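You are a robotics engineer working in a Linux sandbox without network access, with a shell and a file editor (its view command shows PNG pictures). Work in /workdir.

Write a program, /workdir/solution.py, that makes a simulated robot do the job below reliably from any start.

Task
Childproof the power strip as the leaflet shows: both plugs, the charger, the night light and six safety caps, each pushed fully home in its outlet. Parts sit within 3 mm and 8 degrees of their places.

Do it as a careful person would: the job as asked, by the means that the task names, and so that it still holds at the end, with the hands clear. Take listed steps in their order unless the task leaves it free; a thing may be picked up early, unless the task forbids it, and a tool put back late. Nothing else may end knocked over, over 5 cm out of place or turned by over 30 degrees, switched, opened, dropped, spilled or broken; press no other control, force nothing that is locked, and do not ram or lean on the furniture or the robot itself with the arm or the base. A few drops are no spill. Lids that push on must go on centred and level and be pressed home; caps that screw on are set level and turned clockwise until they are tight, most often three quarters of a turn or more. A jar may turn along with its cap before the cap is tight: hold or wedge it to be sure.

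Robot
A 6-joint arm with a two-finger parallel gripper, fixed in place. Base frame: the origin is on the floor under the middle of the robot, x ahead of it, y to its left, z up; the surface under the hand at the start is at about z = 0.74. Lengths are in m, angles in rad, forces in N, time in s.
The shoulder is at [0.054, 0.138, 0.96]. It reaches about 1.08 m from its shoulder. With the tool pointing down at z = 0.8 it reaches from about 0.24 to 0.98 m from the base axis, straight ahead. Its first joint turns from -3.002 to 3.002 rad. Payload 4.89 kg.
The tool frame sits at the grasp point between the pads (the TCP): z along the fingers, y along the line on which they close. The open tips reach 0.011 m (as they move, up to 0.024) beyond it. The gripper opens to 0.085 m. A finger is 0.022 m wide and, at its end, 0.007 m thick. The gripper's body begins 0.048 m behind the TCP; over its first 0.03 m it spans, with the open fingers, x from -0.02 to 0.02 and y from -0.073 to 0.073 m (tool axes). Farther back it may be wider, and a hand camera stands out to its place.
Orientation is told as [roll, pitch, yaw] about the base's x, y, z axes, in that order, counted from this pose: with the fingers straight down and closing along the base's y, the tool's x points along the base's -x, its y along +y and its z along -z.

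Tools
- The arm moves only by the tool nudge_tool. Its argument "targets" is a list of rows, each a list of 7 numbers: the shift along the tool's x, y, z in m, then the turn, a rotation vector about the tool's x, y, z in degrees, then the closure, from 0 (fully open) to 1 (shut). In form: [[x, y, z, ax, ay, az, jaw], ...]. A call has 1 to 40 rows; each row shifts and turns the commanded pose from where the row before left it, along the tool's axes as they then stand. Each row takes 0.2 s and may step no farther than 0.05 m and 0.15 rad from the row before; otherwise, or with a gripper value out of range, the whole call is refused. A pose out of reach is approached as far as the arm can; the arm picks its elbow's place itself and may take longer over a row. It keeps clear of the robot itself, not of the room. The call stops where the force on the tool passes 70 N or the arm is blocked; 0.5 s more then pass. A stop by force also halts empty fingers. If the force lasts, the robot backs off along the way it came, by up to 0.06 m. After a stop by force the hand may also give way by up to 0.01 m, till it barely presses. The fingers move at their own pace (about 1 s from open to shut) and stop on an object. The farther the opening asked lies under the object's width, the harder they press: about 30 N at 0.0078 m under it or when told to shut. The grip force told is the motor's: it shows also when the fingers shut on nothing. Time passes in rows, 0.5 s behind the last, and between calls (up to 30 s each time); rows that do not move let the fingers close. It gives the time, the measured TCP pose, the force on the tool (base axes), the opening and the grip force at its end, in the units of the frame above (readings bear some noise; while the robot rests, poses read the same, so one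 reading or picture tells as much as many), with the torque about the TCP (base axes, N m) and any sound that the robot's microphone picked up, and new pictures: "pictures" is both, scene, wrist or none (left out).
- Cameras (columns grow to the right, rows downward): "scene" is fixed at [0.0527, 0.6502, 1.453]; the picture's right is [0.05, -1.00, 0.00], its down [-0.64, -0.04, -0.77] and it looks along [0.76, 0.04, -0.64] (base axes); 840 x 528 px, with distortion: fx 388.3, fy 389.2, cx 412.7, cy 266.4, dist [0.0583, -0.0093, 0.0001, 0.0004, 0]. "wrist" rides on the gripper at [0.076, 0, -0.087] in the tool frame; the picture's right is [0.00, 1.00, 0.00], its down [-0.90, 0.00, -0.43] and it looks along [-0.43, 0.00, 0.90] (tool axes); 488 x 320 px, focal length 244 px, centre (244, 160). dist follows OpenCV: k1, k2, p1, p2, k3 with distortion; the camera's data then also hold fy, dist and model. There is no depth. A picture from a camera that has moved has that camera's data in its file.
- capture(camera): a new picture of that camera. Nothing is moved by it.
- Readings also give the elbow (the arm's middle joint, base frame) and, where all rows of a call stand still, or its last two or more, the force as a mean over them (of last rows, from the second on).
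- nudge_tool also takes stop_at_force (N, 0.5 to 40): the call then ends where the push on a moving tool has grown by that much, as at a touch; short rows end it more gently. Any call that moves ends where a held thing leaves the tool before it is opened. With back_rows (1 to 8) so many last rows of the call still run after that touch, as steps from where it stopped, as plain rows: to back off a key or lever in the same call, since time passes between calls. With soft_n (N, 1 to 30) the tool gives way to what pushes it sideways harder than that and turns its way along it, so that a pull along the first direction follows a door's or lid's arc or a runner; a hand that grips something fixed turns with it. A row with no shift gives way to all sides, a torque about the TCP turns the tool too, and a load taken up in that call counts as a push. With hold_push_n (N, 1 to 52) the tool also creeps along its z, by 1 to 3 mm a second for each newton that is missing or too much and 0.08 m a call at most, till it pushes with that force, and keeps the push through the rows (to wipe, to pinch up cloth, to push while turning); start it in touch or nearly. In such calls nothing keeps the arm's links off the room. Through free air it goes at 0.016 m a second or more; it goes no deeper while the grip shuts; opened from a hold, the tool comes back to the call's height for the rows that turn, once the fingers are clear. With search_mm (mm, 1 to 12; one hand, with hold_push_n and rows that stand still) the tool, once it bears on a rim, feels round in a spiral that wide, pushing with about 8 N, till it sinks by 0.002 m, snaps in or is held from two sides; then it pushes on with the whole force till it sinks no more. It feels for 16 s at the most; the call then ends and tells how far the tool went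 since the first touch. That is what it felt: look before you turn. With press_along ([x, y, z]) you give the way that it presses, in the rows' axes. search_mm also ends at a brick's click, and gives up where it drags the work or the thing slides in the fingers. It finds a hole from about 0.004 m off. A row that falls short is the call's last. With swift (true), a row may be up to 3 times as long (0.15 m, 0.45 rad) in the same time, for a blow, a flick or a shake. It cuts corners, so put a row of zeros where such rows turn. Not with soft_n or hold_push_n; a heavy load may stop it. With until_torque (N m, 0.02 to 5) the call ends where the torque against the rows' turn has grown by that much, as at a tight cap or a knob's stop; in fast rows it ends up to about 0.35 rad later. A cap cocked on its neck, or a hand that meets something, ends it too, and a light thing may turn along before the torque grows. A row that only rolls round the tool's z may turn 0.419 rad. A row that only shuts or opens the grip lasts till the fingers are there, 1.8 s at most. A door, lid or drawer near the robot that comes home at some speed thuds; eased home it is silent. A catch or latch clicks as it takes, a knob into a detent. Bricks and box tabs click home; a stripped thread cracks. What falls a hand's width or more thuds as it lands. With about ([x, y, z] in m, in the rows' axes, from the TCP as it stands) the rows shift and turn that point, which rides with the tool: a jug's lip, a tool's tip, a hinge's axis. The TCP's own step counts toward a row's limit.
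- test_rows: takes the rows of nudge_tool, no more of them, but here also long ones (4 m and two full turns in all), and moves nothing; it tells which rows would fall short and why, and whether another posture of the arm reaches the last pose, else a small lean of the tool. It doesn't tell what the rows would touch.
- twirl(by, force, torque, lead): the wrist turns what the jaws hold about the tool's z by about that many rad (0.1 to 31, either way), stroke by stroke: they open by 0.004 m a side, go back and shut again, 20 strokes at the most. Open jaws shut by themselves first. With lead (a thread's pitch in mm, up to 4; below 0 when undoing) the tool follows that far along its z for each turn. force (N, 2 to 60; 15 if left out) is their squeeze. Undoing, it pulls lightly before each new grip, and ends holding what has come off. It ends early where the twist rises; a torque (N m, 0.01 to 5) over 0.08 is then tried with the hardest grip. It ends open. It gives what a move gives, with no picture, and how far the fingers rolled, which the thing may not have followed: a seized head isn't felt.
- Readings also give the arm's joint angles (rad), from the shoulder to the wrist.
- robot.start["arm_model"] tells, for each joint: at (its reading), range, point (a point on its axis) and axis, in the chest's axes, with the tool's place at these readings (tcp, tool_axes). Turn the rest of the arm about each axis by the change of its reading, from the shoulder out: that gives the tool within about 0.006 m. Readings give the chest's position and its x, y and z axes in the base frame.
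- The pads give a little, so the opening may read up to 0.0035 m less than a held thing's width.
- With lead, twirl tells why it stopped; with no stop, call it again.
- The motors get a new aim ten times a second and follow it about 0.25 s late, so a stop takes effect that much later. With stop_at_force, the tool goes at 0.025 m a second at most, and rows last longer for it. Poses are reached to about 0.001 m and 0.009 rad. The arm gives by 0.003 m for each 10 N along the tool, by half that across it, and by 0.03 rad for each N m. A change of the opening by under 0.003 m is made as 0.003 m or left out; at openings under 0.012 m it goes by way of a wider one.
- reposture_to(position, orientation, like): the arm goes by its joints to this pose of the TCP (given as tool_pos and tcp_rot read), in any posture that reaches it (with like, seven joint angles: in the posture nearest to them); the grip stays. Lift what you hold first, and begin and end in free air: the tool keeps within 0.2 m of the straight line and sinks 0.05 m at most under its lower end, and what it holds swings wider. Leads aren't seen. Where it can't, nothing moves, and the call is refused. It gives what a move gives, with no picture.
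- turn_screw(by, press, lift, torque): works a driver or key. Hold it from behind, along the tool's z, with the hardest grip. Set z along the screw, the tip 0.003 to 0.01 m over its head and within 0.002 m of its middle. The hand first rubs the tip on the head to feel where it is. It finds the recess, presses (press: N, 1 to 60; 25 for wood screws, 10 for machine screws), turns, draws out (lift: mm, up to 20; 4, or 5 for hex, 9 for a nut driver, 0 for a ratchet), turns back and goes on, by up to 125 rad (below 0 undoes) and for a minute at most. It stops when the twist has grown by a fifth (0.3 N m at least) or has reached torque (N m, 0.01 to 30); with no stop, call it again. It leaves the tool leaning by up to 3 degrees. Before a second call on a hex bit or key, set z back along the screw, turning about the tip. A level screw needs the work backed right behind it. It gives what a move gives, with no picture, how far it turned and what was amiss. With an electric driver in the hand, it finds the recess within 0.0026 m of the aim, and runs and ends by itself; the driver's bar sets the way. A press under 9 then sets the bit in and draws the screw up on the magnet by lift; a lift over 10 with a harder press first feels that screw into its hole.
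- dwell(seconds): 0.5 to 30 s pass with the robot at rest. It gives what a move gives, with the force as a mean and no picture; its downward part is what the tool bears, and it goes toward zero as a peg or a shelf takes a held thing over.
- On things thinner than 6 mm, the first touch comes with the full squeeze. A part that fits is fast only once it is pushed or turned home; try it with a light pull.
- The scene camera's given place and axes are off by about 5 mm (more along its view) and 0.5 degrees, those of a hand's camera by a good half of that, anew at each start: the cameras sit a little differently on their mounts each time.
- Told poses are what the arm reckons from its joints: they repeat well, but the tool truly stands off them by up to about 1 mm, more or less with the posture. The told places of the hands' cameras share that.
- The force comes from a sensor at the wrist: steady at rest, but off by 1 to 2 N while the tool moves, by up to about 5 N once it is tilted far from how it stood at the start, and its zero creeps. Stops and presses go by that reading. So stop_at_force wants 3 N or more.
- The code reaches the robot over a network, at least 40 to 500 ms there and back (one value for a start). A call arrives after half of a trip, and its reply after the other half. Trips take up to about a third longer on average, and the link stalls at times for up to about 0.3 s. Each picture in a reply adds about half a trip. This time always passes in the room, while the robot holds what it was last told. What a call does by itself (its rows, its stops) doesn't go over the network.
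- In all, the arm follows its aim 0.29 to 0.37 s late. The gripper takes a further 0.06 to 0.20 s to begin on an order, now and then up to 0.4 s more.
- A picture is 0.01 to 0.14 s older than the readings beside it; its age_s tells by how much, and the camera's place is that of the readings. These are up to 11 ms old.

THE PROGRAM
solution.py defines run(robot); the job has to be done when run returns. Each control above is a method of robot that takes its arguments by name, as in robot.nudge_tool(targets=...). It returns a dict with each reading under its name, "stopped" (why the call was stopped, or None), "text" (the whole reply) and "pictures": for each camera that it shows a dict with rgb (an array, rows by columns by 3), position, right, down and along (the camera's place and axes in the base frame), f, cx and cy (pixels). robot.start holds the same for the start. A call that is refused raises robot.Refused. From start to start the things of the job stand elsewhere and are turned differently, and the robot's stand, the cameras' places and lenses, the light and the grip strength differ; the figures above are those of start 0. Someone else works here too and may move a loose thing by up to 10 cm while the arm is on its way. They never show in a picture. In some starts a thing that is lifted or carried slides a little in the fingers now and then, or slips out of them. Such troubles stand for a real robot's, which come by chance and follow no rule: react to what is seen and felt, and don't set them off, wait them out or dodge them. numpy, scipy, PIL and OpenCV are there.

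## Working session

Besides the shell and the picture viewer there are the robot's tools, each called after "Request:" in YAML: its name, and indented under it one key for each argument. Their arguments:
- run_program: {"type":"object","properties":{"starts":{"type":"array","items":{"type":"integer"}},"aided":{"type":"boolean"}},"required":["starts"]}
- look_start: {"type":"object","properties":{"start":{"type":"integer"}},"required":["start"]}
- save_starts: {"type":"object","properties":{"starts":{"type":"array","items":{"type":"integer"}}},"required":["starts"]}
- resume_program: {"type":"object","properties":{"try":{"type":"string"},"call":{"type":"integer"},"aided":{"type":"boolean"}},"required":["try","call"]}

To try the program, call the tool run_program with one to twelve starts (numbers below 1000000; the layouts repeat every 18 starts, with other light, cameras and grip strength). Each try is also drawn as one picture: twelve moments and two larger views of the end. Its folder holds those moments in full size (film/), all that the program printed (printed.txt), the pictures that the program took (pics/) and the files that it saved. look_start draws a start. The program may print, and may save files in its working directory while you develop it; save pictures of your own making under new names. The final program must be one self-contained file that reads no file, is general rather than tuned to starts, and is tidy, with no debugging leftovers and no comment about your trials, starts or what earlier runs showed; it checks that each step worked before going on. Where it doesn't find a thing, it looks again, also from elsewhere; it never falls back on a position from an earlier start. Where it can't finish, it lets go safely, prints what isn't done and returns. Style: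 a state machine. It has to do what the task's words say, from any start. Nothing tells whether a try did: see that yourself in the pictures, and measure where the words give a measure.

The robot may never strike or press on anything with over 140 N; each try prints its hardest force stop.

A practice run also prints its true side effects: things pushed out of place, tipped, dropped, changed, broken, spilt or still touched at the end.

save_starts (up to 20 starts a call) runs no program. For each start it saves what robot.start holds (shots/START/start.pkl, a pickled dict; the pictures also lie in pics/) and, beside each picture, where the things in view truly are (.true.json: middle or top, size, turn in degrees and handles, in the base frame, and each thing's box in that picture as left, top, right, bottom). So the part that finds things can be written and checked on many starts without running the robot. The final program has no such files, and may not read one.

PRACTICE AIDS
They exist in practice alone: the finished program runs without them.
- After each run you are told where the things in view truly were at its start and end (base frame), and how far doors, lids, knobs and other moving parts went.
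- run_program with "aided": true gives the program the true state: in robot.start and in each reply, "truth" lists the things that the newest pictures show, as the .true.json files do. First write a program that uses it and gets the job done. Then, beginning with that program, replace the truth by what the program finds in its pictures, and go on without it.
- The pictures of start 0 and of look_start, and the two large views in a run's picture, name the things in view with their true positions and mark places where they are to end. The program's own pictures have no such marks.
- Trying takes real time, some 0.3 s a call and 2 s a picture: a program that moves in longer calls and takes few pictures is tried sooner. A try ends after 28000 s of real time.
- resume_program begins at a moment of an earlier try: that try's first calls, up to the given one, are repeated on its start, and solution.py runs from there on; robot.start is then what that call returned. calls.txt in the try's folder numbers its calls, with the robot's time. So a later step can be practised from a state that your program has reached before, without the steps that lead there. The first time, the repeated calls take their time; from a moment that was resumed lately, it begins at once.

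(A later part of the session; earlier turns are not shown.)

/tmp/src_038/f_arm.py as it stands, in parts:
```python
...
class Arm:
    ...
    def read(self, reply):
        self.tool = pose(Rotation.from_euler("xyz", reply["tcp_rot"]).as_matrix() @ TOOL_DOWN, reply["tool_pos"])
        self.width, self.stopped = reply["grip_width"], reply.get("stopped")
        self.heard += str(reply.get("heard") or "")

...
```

Request:
run_program:
  starts: [300,301,302,303,304,305,306,307,308,309,310,311]
  aided: false

```text
start 300: the program ran to its end; ended at 584 s after 327 calls; force stops 0; side effects: none; picture: runs/039_start300/film.png
truly, at the start (base frame, m): safety cap middle [0.347, 0.468, 0.755], turned -160.0 degrees; safety cap middle [0.613, 0.675, 0.755], turned 35.0 degrees; safety cap middle [0.77, 0.517, 0.755], turned 69.0 degrees; safety cap middle [0.445, 0.494, 0.755], turned -129.0 degrees; safety cap middle [0.291, 0.747, 0.755], turned -88.0 degrees; safety cap middle [0.608, 0.366, 0.755], turned -143.0 degrees; phone charger middle [0.85, 0.284, 0.754], turned -8.0 degrees; night light middle [0.748, 0.206, 0.758], turned -76.0 degrees; baby monitor plug middle [0.527, 0.727, 0.749], turned -115.0 degrees; sound machine plug middle [0.907, 0.339, 0.749], turned 25.0 degrees
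truly, at the end (base frame, m): safety cap middle [0.645, 0.459, 0.771], turned 135.0 degrees; safety cap middle [0.726, 0.461, 0.771], turned -45.0 degrees; safety cap middle [0.647, 0.54, 0.771], turned 135.0 degrees; safety cap middle [0.566, 0.538, 0.771], turned -45.0 degrees; safety cap middle [0.685, 0.42, 0.771], turned -45.0 degrees; safety cap middle [0.686, 0.5, 0.771], turned 134.0 degrees; phone charger middle [0.606, 0.499, 0.781], turned 135.0 degrees; night light middle [0.725, 0.38, 0.787], turned 135.0 degrees; baby monitor plug middle [0.607, 0.58, 0.784], turned 135.0 degrees; sound machine plug middle [0.766, 0.421, 0.784], turned 135.0 degrees; cap holder middle [0.442, 0.671, 0.75], turned -49.0 degrees
All ten outlets are filled as the leaflet shows.

start 301: the program ran to its end; ended at 689 s after 345 calls; force stops 0; side effects: none; picture: runs/039_start301/film.png
truly, at the start (base frame, m): safety cap middle [0.767, 0.611, 0.755], turned -142.0 degrees; safety cap middle [0.63, 0.334, 0.755], turned 108.0 degrees; safety cap middle [0.584, 0.456, 0.755], turned -150.0 degrees; safety cap middle [0.667, 0.38, 0.755], turned 59.0 degrees; safety cap middle [0.455, 0.513, 0.755], turned 121.0 degrees; safety cap middle [0.422, 0.733, 0.755], turned 105.0 degrees; phone charger middle [0.881, 0.167, 0.754], turned 2.0 degrees; night light middle [1.012, 0.132, 0.758], turned -33.0 degrees; baby monitor plug middle [0.638, 0.696, 0.749], turned -99.0 degrees; sound machine plug middle [1.001, 0.308, 0.749], turned 46.0 degrees; cap holder middle [0.555, 0.626, 0.75], turned -45.0 degrees
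truly, at the end (base frame, m): safety cap middle [0.753, 0.504, 0.771], turned 135.0 degrees; safety cap middle [0.832, 0.425, 0.771], turned 135.0 degrees; safety cap middle [0.672, 0.503, 0.771], turned 135.0 degrees; safety cap middle [0.793, 0.465, 0.771], turned 135.0 degrees; safety cap middle [0.752, 0.424, 0.771], turned 135.0 degrees; safety cap middle [0.791, 0.384, 0.771], turned 135.0 degrees; phone charger middle [0.712, 0.463, 0.781], turned 135.0 degrees; night light middle [0.831, 0.344, 0.787], turned 135.0 degrees; baby monitor plug middle [0.714, 0.543, 0.784], turned 135.0 degrees; sound machine plug middle [0.872, 0.385, 0.784], turned 135.0 degrees; cap holder middle [0.555, 0.626, 0.75], turned -45.0 degrees
All ten outlets are filled as the leaflet shows.

start 302: the program ran to its end; ended at 701 s after 342 calls; force stops 0; side effects: none; picture: runs/039_start302/film.png
truly, at the start (base frame, m): safety cap middle [0.423, 0.369, 0.755], turned 40.0 degrees; safety cap middle [0.508, 0.362, 0.755], turned 2.0 degrees; safety cap middle [0.658, 0.257, 0.755], turned 167.0 degrees; safety cap middle [0.69, 0.539, 0.755], turned 125.0 degrees; safety cap middle [0.596, 0.683, 0.755], turned 83.0 degrees; safety cap middle [0.336, 0.528, 0.755], turned 171.0 degrees; phone charger middle [0.829, 0.097, 0.754], turned -4.0 degrees; night light middle [0.956, 0.038, 0.758], turned -48.0 degrees; baby monitor plug middle [0.597, 0.604, 0.749], turned -131.0 degrees; sound machine plug middle [1.047, 0.252, 0.749], turned 27.0 degrees; cap holder middle [0.527, 0.543, 0.75], turned -40.0 degrees
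truly, at the end (base frame, m): safety cap middle [0.637, 0.397, 0.771], turned -45.0 degrees; safety cap middle [0.797, 0.319, 0.771], turned -45.0 degrees; safety cap middle [0.757, 0.359, 0.771], turned 135.0 degrees; safety cap middle [0.718, 0.398, 0.771], turned 135.0 degrees; safety cap middle [0.716, 0.317, 0.771], turned 135.0 degrees; safety cap middle [0.756, 0.278, 0.771], turned 135.0 degrees; phone charger middle [0.677, 0.357, 0.781], turned 135.0 degrees; night light middle [0.795, 0.238, 0.787], turned 135.0 degrees; baby monitor plug middle [0.678, 0.438, 0.784], turned 135.0 degrees; sound machine plug middle [0.837, 0.279, 0.784], turned 135.0 degrees
All ten outlets are filled as the leaflet shows.

start 303: the program ran to its end; ended at 682 s after 338 calls; force stops 0; side effects: none; picture: runs/039_start303/film.png
truly, at the start (base frame, m): safety cap middle [0.254, 0.574, 0.755], turned 71.0 degrees; safety cap middle [0.256, 0.681, 0.755], turned -59.0 degrees; safety cap middle [0.392, 0.376, 0.755], turned 132.0 degrees; safety cap middle [0.602, 0.621, 0.755], turned 149.0 degrees; safety cap middle [0.426, 0.432, 0.755], turned 62.0 degrees; safety cap middle [0.593, 0.317, 0.755], turned -157.0 degrees; phone charger middle [0.81, 0.202, 0.754], turned -57.0 degrees; night light middle [0.838, 0.3, 0.758], turned -96.0 degrees; baby monitor plug middle [0.548, 0.698, 0.749], turned -141.0 degrees; sound machine plug middle [0.904, 0.35, 0.749], turned 35.0 degrees
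truly, at the end (base frame, m): safety cap middle [0.61, 0.424, 0.771], turned -45.0 degrees; safety cap middle [0.65, 0.384, 0.771], turned -45.0 degrees; safety cap middle [0.531, 0.503, 0.771], turned 135.0 degrees; safety cap middle [0.612, 0.504, 0.771], turned 136.0 degrees; safety cap middle [0.691, 0.425, 0.771], turned 135.0 degrees; safety cap middle [0.651, 0.465, 0.771], turned 135.0 degrees; phone charger middle [0.571, 0.463, 0.781], turned 135.0 degrees; night light middle [0.69, 0.344, 0.787], turned 135.0 degrees; baby monitor plug middle [0.572, 0.544, 0.784], turned 135.0 degrees; sound machine plug middle [0.731, 0.385, 0.784], turned 135.0 degrees; cap holder middle [0.418, 0.625, 0.75], turned -47.0 degrees
All ten outlets are filled as the leaflet shows.

start 304: the program ran to its end; ended at 802 s after 375 calls; force stops 0; side effects: none; picture: runs/039_start304/film.png
truly, at the start (base frame, m): safety cap middle [0.418, 0.796, 0.755], turned 147.0 degrees; safety cap middle [0.374, 0.501, 0.755], turned -139.0 degrees; safety cap middle [0.618, 0.678, 0.755], turned 23.0 degrees; safety cap middle [0.372, 0.602, 0.755], turned 163.0 degrees; safety cap middle [0.51, 0.723, 0.754], turned 76.0 degrees; safety cap middle [0.621, 0.346, 0.755], turned -161.0 degrees; phone charger middle [0.85, 0.259, 0.754], turned -39.0 degrees; night light middle [0.943, 0.241, 0.758], turned -66.0 degrees; baby monitor plug middle [0.549, 0.753, 0.749], turned -119.0 degrees; sound machine plug middle [0.914, 0.381, 0.749], turned 36.0 degrees; cap holder middle [0.449, 0.661, 0.75], turned -45.0 degrees
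truly, at the end (base frame, m): safety cap middle [0.685, 0.42, 0.771], turned 136.0 degrees; safety cap middle [0.645, 0.459, 0.771], turned 135.0 degrees; safety cap middle [0.647, 0.54, 0.771], turned -46.0 degrees; safety cap middle [0.566, 0.538, 0.771], turned 135.0 degrees; safety cap middle [0.726, 0.461, 0.771], turned 134.0 degrees; safety cap middle [0.686, 0.5, 0.771], turned 135.0 degrees; phone charger middle [0.606, 0.499, 0.781], turned 135.0 degrees; night light middle [0.725, 0.38, 0.787], turned 135.0 degrees; baby monitor plug middle [0.607, 0.58, 0.784], turned 135.0 degrees; sound machine plug middle [0.766, 0.421, 0.784], turned 135.0 degrees; cap holder middle [0.449, 0.661, 0.75], turned -45.0 degrees
pick: the cap isn't where it was
All ten outlets are filled as the leaflet shows.

start 305: the program ran to its end; ended at 589 s after 322 calls; force stops 0; side effects: none; picture: runs/039_start305/film.png
truly, at the start (base frame, m): safety cap middle [0.382, 0.296, 0.755], turned -166.0 degrees; safety cap middle [0.62, 0.144, 0.755], turned -72.0 degrees; safety cap middle [0.547, 0.269, 0.755], turned -175.0 degrees; safety cap middle [0.59, 0.575, 0.755], turned -56.0 degrees; safety cap middle [0.758, 0.391, 0.755], turned 50.0 degrees; safety cap middle [0.357, 0.505, 0.755], turned 20.0 degrees; phone charger middle [0.824, 0.089, 0.754], turned -19.0 degrees; night light middle [0.978, 0.031, 0.758], turned -62.0 degrees; baby monitor plug middle [0.634, 0.518, 0.749], turned -123.0 degrees; sound machine plug middle [0.924, 0.127, 0.749], turned 52.0 degrees; cap holder middle [0.485, 0.467, 0.75], turned -45.0 degrees
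truly, at the end (base frame, m): safety cap middle [0.681, 0.282, 0.771], turned 135.0 degrees; safety cap middle [0.761, 0.284, 0.771], turned -45.0 degrees; safety cap middle [0.722, 0.323, 0.771], turned 135.0 degrees; safety cap middle [0.602, 0.362, 0.771], turned -45.0 degrees; safety cap middle [0.682, 0.363, 0.771], turned 135.0 degrees; safety cap middle [0.72, 0.243, 0.771], turned -45.0 degrees; phone charger middle [0.641, 0.322, 0.781], turned -45.0 degrees; night light middle [0.76, 0.203, 0.787], turned -45.0 degrees; baby monitor plug middle [0.643, 0.403, 0.784], turned 135.0 degrees; sound machine plug middle [0.801, 0.244, 0.784], turned 136.0 degrees; cap holder middle [0.485, 0.467, 0.75], turned -45.0 degrees; sound machine cord middle [0.906, 0.186, 0.761]
All ten outlets are filled as the leaflet shows.

start 306: the program ran to its end; ended at 818 s after 413 calls; force stops 0; side effects: none; picture: runs/039_start306/film.png
truly, at the start (base frame, m): safety cap middle [0.411, 0.441, 0.755], turned -123.0 degrees; safety cap middle [0.638, 0.365, 0.755], turned -164.0 degrees; safety cap middle [0.6, 0.612, 0.755], turned 137.0 degrees; safety cap middle [0.592, 0.701, 0.755], turned -38.0 degrees; safety cap middle [0.774, 0.624, 0.755], turned -131.0 degrees; safety cap middle [0.544, 0.441, 0.755], turned 164.0 degrees; phone charger middle [0.784, 0.255, 0.754], turned -19.0 degrees; night light middle [0.832, 0.178, 0.758], turned -32.0 degrees; baby monitor plug middle [0.651, 0.736, 0.749], turned -138.0 degrees; sound machine plug middle [0.975, 0.352, 0.749], turned 51.0 degrees; cap holder middle [0.484, 0.668, 0.75], turned -58.0 degrees
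truly, at the end (base frame, m): safety cap middle [0.756, 0.42, 0.771], turned 135.0 degrees; safety cap middle [0.637, 0.538, 0.771], turned 135.0 degrees; safety cap middle [0.757, 0.5, 0.771], turned 135.0 degrees; safety cap middle [0.716, 0.459, 0.771], turned -45.0 degrees; safety cap middle [0.717, 0.54, 0.771], turned -45.0 degrees; safety cap middle [0.797, 0.461, 0.771], turned 135.0 degrees; phone charger middle [0.676, 0.499, 0.781], turned 135.0 degrees; night light middle [0.795, 0.38, 0.787], turned 136.0 degrees; baby monitor plug middle [0.678, 0.579, 0.784], turned 135.0 degrees; sound machine plug middle [0.837, 0.421, 0.784], turned 135.0 degrees; cap holder middle [0.484, 0.668, 0.75], turned -58.0 degrees
All ten outlets are filled as the leaflet shows.

start 307: the program ran to its end; ended at 721 s after 358 calls; force stops 0; side effects: none; picture: runs/039_start307/film.png
truly, at the start (base frame, m): safety cap middle [0.47, 0.684, 0.755], turned -107.0 degrees; safety cap middle [0.248, 0.495, 0.755], turned -134.0 degrees; safety cap middle [0.551, 0.364, 0.755], turned 124.0 degrees; safety cap middle [0.485, 0.774, 0.755], turned 47.0 degrees; safety cap middle [0.443, 0.325, 0.755], turned 27.0 degrees; safety cap middle [0.722, 0.548, 0.755], turned 49.0 degrees; phone charger middle [0.822, 0.202, 0.754], turned -14.0 degrees; night light middle [0.859, 0.296, 0.758], turned -52.0 degrees; baby monitor plug middle [0.519, 0.644, 0.749], turned -129.0 degrees; sound machine plug middle [0.947, 0.236, 0.749], turned 63.0 degrees; cap holder middle [0.414, 0.626, 0.75], turned -45.0 degrees; baby monitor cord middle [0.492, 0.765, 0.743]
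truly, at the end (base frame, m): safety cap middle [0.531, 0.503, 0.771], turned -45.0 degrees; safety cap middle [0.61, 0.424, 0.771], turned 135.0 degrees; safety cap middle [0.651, 0.465, 0.771], turned 135.0 degrees; safety cap middle [0.65, 0.384, 0.771], turned -44.0 degrees; safety cap middle [0.691, 0.425, 0.771], turned -45.0 degrees; safety cap middle [0.612, 0.504, 0.771], turned 135.0 degrees; phone charger middle [0.571, 0.463, 0.781], turned 135.0 degrees; night light middle [0.69, 0.344, 0.787], turned 135.0 degrees; baby monitor plug middle [0.572, 0.543, 0.784], turned 136.0 degrees; sound machine plug middle [0.731, 0.386, 0.784], turned 135.0 degrees; cap holder middle [0.414, 0.626, 0.75], turned -45.0 degrees
All ten outlets are filled as the leaflet shows.

start 308: the program ran to its end; ended at 845 s after 360 calls; force stops 0; side effects: none; picture: runs/039_start308/film.png
truly, at the start (base frame, m): safety cap middle [0.367, 0.619, 0.755], turned -104.0 degrees; safety cap middle [0.578, 0.569, 0.751], turned 50.0 degrees; safety cap middle [0.562, 0.441, 0.755], turned -67.0 degrees; safety cap middle [0.626, 0.802, 0.755], turned 116.0 degrees; safety cap middle [0.502, 0.468, 0.755], turned 118.0 degrees; safety cap middle [0.697, 0.314, 0.755], turned 23.0 degrees; phone charger middle [0.809, 0.258, 0.754], turned -60.0 degrees; night light middle [0.859, 0.143, 0.758], turned -89.0 degrees; baby monitor plug middle [0.692, 0.659, 0.749], turned -114.0 degrees; sound machine plug middle [1.02, 0.283, 0.749], turned 54.0 degrees
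truly, at the end (base frame, m): safety cap middle [0.756, 0.42, 0.771], turned -45.0 degrees; safety cap middle [0.717, 0.54, 0.771], turned 135.0 degrees; safety cap middle [0.716, 0.459, 0.771], turned 135.0 degrees; safety cap middle [0.637, 0.538, 0.771], turned 135.0 degrees; safety cap middle [0.797, 0.461, 0.771], turned 135.0 degrees; safety cap middle [0.757, 0.5, 0.771], turned -45.0 degrees; phone charger middle [0.677, 0.499, 0.781], turned 135.0 degrees; night light middle [0.795, 0.38, 0.787], turned 135.0 degrees; baby monitor plug middle [0.678, 0.58, 0.784], turned 135.0 degrees; sound machine plug middle [0.837, 0.421, 0.784], turned 135.0 degrees; cap holder middle [0.519, 0.661, 0.75], turned -45.0 degrees
All ten outlets are filled as the leaflet shows.

start 309: the program ran to its end; ended at 772 s after 404 calls; force stops 0; side effects: none; picture: runs/039_start309/film.png
truly, at the start (base frame, m): safety cap middle [0.483, 0.42, 0.755], turned 107.0 degrees; safety cap middle [0.895, 0.493, 0.755], turned 149.0 degrees; safety cap middle [0.804, 0.582, 0.755], turned -49.0 degrees; safety cap middle [0.451, 0.63, 0.755], turned 29.0 degrees; safety cap middle [0.684, 0.413, 0.755], turned -138.0 degrees; safety cap middle [0.669, 0.621, 0.755], turned 138.0 degrees; phone charger middle [0.928, 0.207, 0.754], turned -45.0 degrees; night light middle [0.858, 0.129, 0.758], turned -82.0 degrees; baby monitor plug middle [0.726, 0.655, 0.749], turned -98.0 degrees; sound machine plug middle [1.058, 0.32, 0.749], turned 39.0 degrees
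truly, at the end (base frame, m): safety cap middle [0.787, 0.388, 0.771], turned 135.0 degrees; safety cap middle [0.788, 0.469, 0.771], turned 135.0 degrees; safety cap middle [0.868, 0.39, 0.771], turned -45.0 degrees; safety cap middle [0.827, 0.349, 0.771], turned -45.0 degrees; safety cap middle [0.828, 0.429, 0.771], turned -45.0 degrees; safety cap middle [0.708, 0.467, 0.771], turned 135.0 degrees; phone charger middle [0.747, 0.428, 0.781], turned 135.0 degrees; night light middle [0.866, 0.309, 0.787], turned 135.0 degrees; baby monitor plug middle [0.749, 0.508, 0.784], turned 135.0 degrees; sound machine plug middle [0.908, 0.35, 0.784], turned 135.0 degrees; cap holder middle [0.59, 0.59, 0.75], turned -45.0 degrees
insert: the charger's blades don't find the slots
All ten outlets are filled as the leaflet shows.

start 310: the program ran to its end; ended at 768 s after 376 calls; force stops 0; side effects: none; picture: runs/039_start310/film.png
truly, at the start (base frame, m): safety cap middle [0.713, 0.569, 0.755], turned 91.0 degrees; safety cap middle [0.705, 0.345, 0.755], turned -48.0 degrees; safety cap middle [0.891, 0.486, 0.755], turned 174.0 degrees; safety cap middle [0.833, 0.541, 0.755], turned 43.0 degrees; safety cap middle [0.506, 0.411, 0.755], turned 22.0 degrees; safety cap middle [0.637, 0.419, 0.755], turned -155.0 degrees; phone charger middle [0.883, 0.187, 0.754], turned -16.0 degrees; night light middle [1.066, 0.094, 0.758], turned -37.0 degrees; baby monitor plug middle [0.755, 0.658, 0.749], turned -124.0 degrees; sound machine plug middle [1.074, 0.218, 0.749], turned 48.0 degrees
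truly, at the end (base frame, m): safety cap middle [0.827, 0.349, 0.771], turned 134.0 degrees; safety cap middle [0.868, 0.39, 0.771], turned -45.0 degrees; safety cap middle [0.828, 0.429, 0.771], turned 135.0 degrees; safety cap middle [0.788, 0.469, 0.771], turned -45.0 degrees; safety cap middle [0.787, 0.388, 0.771], turned -45.0 degrees; safety cap middle [0.708, 0.467, 0.771], turned 134.0 degrees; phone charger middle [0.748, 0.428, 0.781], turned 135.0 degrees; night light middle [0.866, 0.309, 0.787], turned 135.0 degrees; baby monitor plug middle [0.749, 0.508, 0.784], turned 135.0 degrees; sound machine plug middle [0.907, 0.35, 0.784], turned 135.0 degrees
carry: a move fell short: stopped in row 5: the held thing left the tool; the commanded pose is now the measured one
All ten outlets are filled as the leaflet shows.

start 311: the program ran to its end; ended at 689 s after 343 calls; force stops 0; side effects: none; picture: runs/039_start311/film.png
truly, at the start (base frame, m): safety cap middle [0.344, 0.697, 0.751], turned 16.0 degrees; safety cap middle [0.587, 0.329, 0.755], turned 112.0 degrees; safety cap middle [0.325, 0.427, 0.755], turned -122.0 degrees; safety cap middle [0.487, 0.824, 0.755], turned 24.0 degrees; safety cap middle [0.53, 0.384, 0.755], turned 77.0 degrees; safety cap middle [0.456, 0.425, 0.755], turned 138.0 degrees; phone charger middle [0.645, 0.241, 0.754], turned -9.0 degrees; night light middle [0.684, 0.168, 0.758], turned -37.0 degrees; baby monitor plug middle [0.488, 0.733, 0.749], turned -142.0 degrees; sound machine plug middle [0.874, 0.259, 0.749], turned 47.0 degrees
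truly, at the end (base frame, m): safety cap middle [0.61, 0.424, 0.771], turned -45.0 degrees; safety cap middle [0.651, 0.465, 0.771], turned 135.0 degrees; safety cap middle [0.531, 0.503, 0.771], turned -45.0 degrees; safety cap middle [0.65, 0.384, 0.771], turned -46.0 degrees; safety cap middle [0.611, 0.504, 0.771], turned 135.0 degrees; safety cap middle [0.691, 0.425, 0.771], turned 135.0 degrees; phone charger middle [0.571, 0.464, 0.781], turned 135.0 degrees; night light middle [0.689, 0.345, 0.787], turned -45.0 degrees; baby monitor plug middle [0.572, 0.544, 0.784], turned 135.0 degrees; sound machine plug middle [0.731, 0.386, 0.784], turned 134.0 degrees; cap holder middle [0.432, 0.628, 0.75], turned -54.0 degrees
All ten outlets are filled as the leaflet shows.
```

```bash
cd /workdir; md5sum solution.py /tmp/clean_039.py; ls runs | tail -14; ls runs/039_start310 runs/039_start310/film; cat runs/039_start310/printed.txt; cat runs/039_start309/printed.txt; grep -n -i "stopped\|left the tool\|thud" runs/039_start310/calls.txt | head -40 | cut -c1-220
```

```text
b4c81f95635280bc6f232b14a628cc17  solution.py
b4c81f95635280bc6f232b14a628cc17  /tmp/clean_039.py
038_start239
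038_start240
039_start300
039_start301
039_start302
039_start303
039_start304
039_start305
039_start306
039_start307
039_start308
039_start309
039_start310
039_start311
runs/039_start310:
calls.txt
film
film.png
pics
printed.txt
solution.py

runs/039_start310/film:
00_0s.png
01_30s.png
02_71s.png
03_97s.png
04_123s.png
05_182s.png
06_228s.png
07_333s.png
08_421s.png
09_522s.png
10_723s.png
11_768s.png
carry: a move fell short: stopped in row 5: the held thing left the tool; the commanded pose is now the measured one
All ten outlets are filled as the leaflet shows.
insert: the charger's blades don't find the slots
All ten outlets are filled as the leaflet shows.
```

View /workdir/runs/039_start310/film.png

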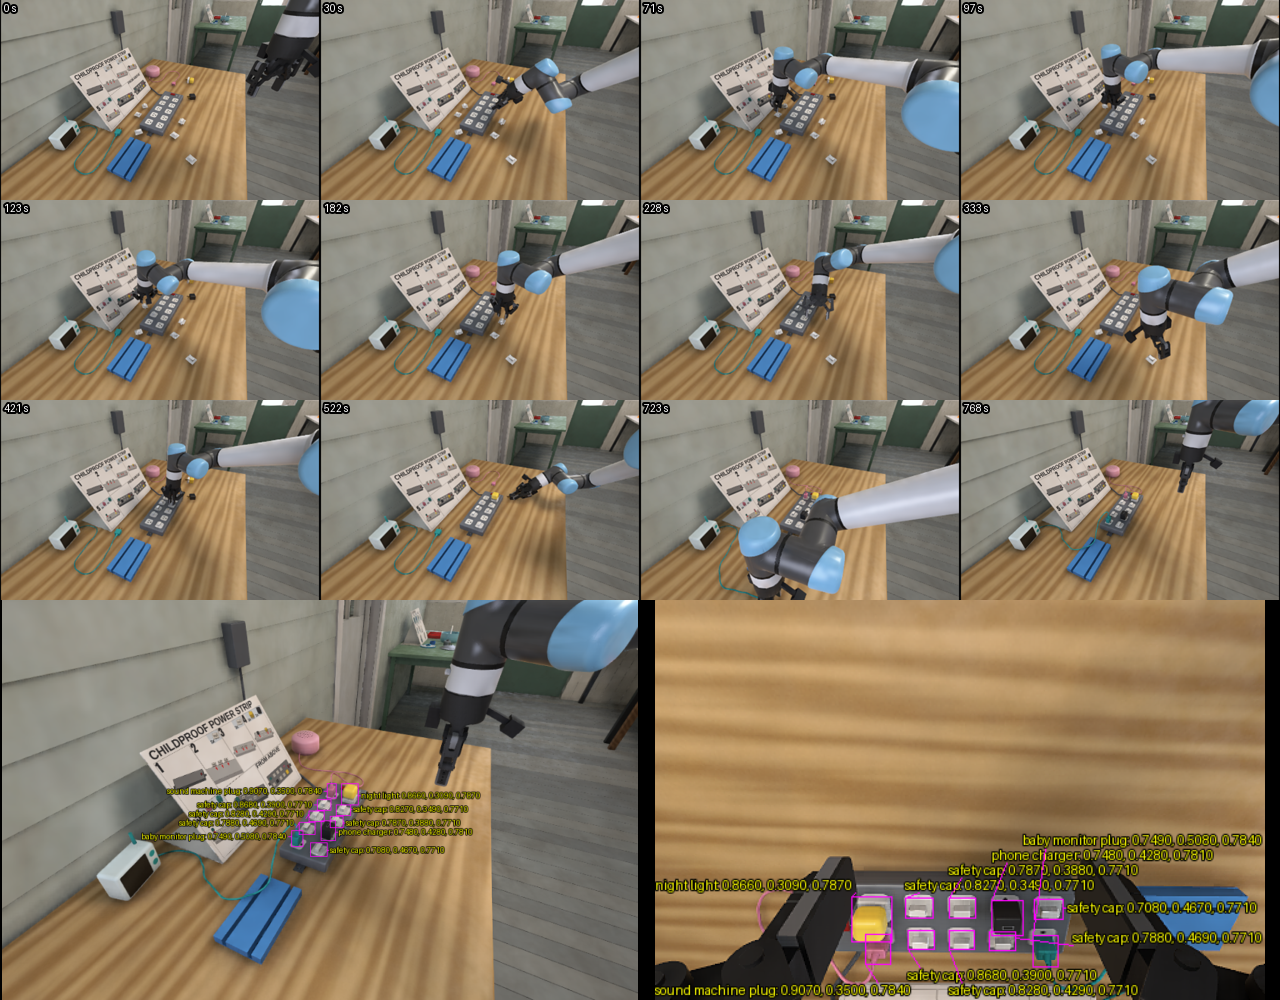

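```bash
cd /workdir; cat > dev/ends.py <<'EOF'
import sys,glob,cv2,numpy as np
run=sys.argv[1]; tiles=[]
for d in sorted(glob.glob(f'runs/{run}_start*')):
    fs=sorted(glob.glob(d+'/film/*.png')); a,b=cv2.imread(fs[0]),cv2.imread(fs[-1])
    def blue(im):
        f=np.log(cv2.GaussianBlur(im.astype(np.float32),(0,0),1)+6); B,G,R=f[...,0],f[...,1],f[...,2]
        m=((G-R>0.4)&(B-G>0.28)).astype(np.uint8); m=cv2.morphologyEx(m,cv2.MORPH_CLOSE,np.ones((9,9),np.uint8))
        return m
    both=[]
    ma=blue(a); n,l,s,c=cv2.connectedComponentsWithStats(ma)
    cand=[i for i in range(1,n) if c[i][0]<0.6*a.shape[1] and c[i][1]>0.4*a.shape[0]]
    i=max(cand,key=lambda i:s[i,4]); own=l==i
    print(d, a.shape, 'holder px',own.sum(),'still blue at end %.2f'%blue(b)[own].mean())
    h,w=a.shape[:2]; crop=lambda im: cv2.resize(im[int(.15*h):,int(.05*w):int(.75*w)],(320,240),interpolation=cv2.INTER_AREA)
    t=np.hstack([crop(a),crop(b)]); cv2.putText(t,d[-3:],(4,18),0,0.6,(0,255,255),2); tiles.append(t)
while len(tiles)%2: tiles.append(0*tiles[0])
cv2.imwrite('/tmp/ends.png',np.vstack([np.hstack(tiles[i:i+2]) for i in range(0,len(tiles),2)]))
EOF
python3 dev/ends.py 039
```

```text
runs/039_start300 (400, 640, 3) holder px 2856 still blue at end 1.00
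runs/039_start301 (400, 640, 3) holder px 3510 still blue at end 1.00
runs/039_start302 (400, 640, 3) holder px 454 still blue at end 0.97
runs/039_start303 (400, 640, 3) holder px 2676 still blue at end 1.00
runs/039_start304 (400, 640, 3) holder px 4887 still blue at end 1.00
runs/039_start305 (400, 640, 3) holder px 1289 still blue at end 0.98Traceback (most recent call last):
  File "/workdir/dev/ends.py", line 12, in <module>
    i=max(cand,key=lambda i:s[i,4]); own=l==i
ValueError: max() iterable argument is empty
```

View /tmp/ends.png

```text
The path /tmp/ends.png does not exist. Please provide a valid path.
```

```bash
cd /workdir; python3 - <<'EOF'
s=open('dev/ends.py').read()
s=s.replace("(G-R>0.4)&(B-G>0.28)","(G-R>0.2)&(B-G>0.2)")
s=s.replace("""    i=max(cand,key=lambda i:s[i,4]); own=l==i
    print(d, a.shape, 'holder px',own.sum(),'still blue at end %.2f'%blue(b)[own].mean())""","""    if cand:
        own=l==max(cand,key=lambda i:s[i,4])
        print(d,'holder px',own.sum(),'still blue at end %.2f'%blue(b)[own].mean())
    else: print(d,'no holder found')""")
open('dev/ends.py','w').write(s)
EOF
python3 dev/ends.py 039
```

```text
runs/039_start300 holder px 3047 still blue at end 1.00
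runs/039_start301 holder px 3710 still blue at end 1.00
runs/039_start302 holder px 537 still blue at end 0.97
runs/039_start303 holder px 2866 still blue at end 1.00
runs/039_start304 holder px 5140 still blue at end 1.00
runs/039_start305 holder px 1438 still blue at end 0.99
runs/039_start306 holder px 1 still blue at end 0.00
runs/039_start307 holder px 2576 still blue at end 1.00
runs/039_start308 holder px 3462 still blue at end 1.00
runs/039_start309 holder px 359 still blue at end 0.98
runs/039_start310 holder px 4152 still blue at end 1.00
runs/039_start311 holder px 4729 still blue at end 1.00
```

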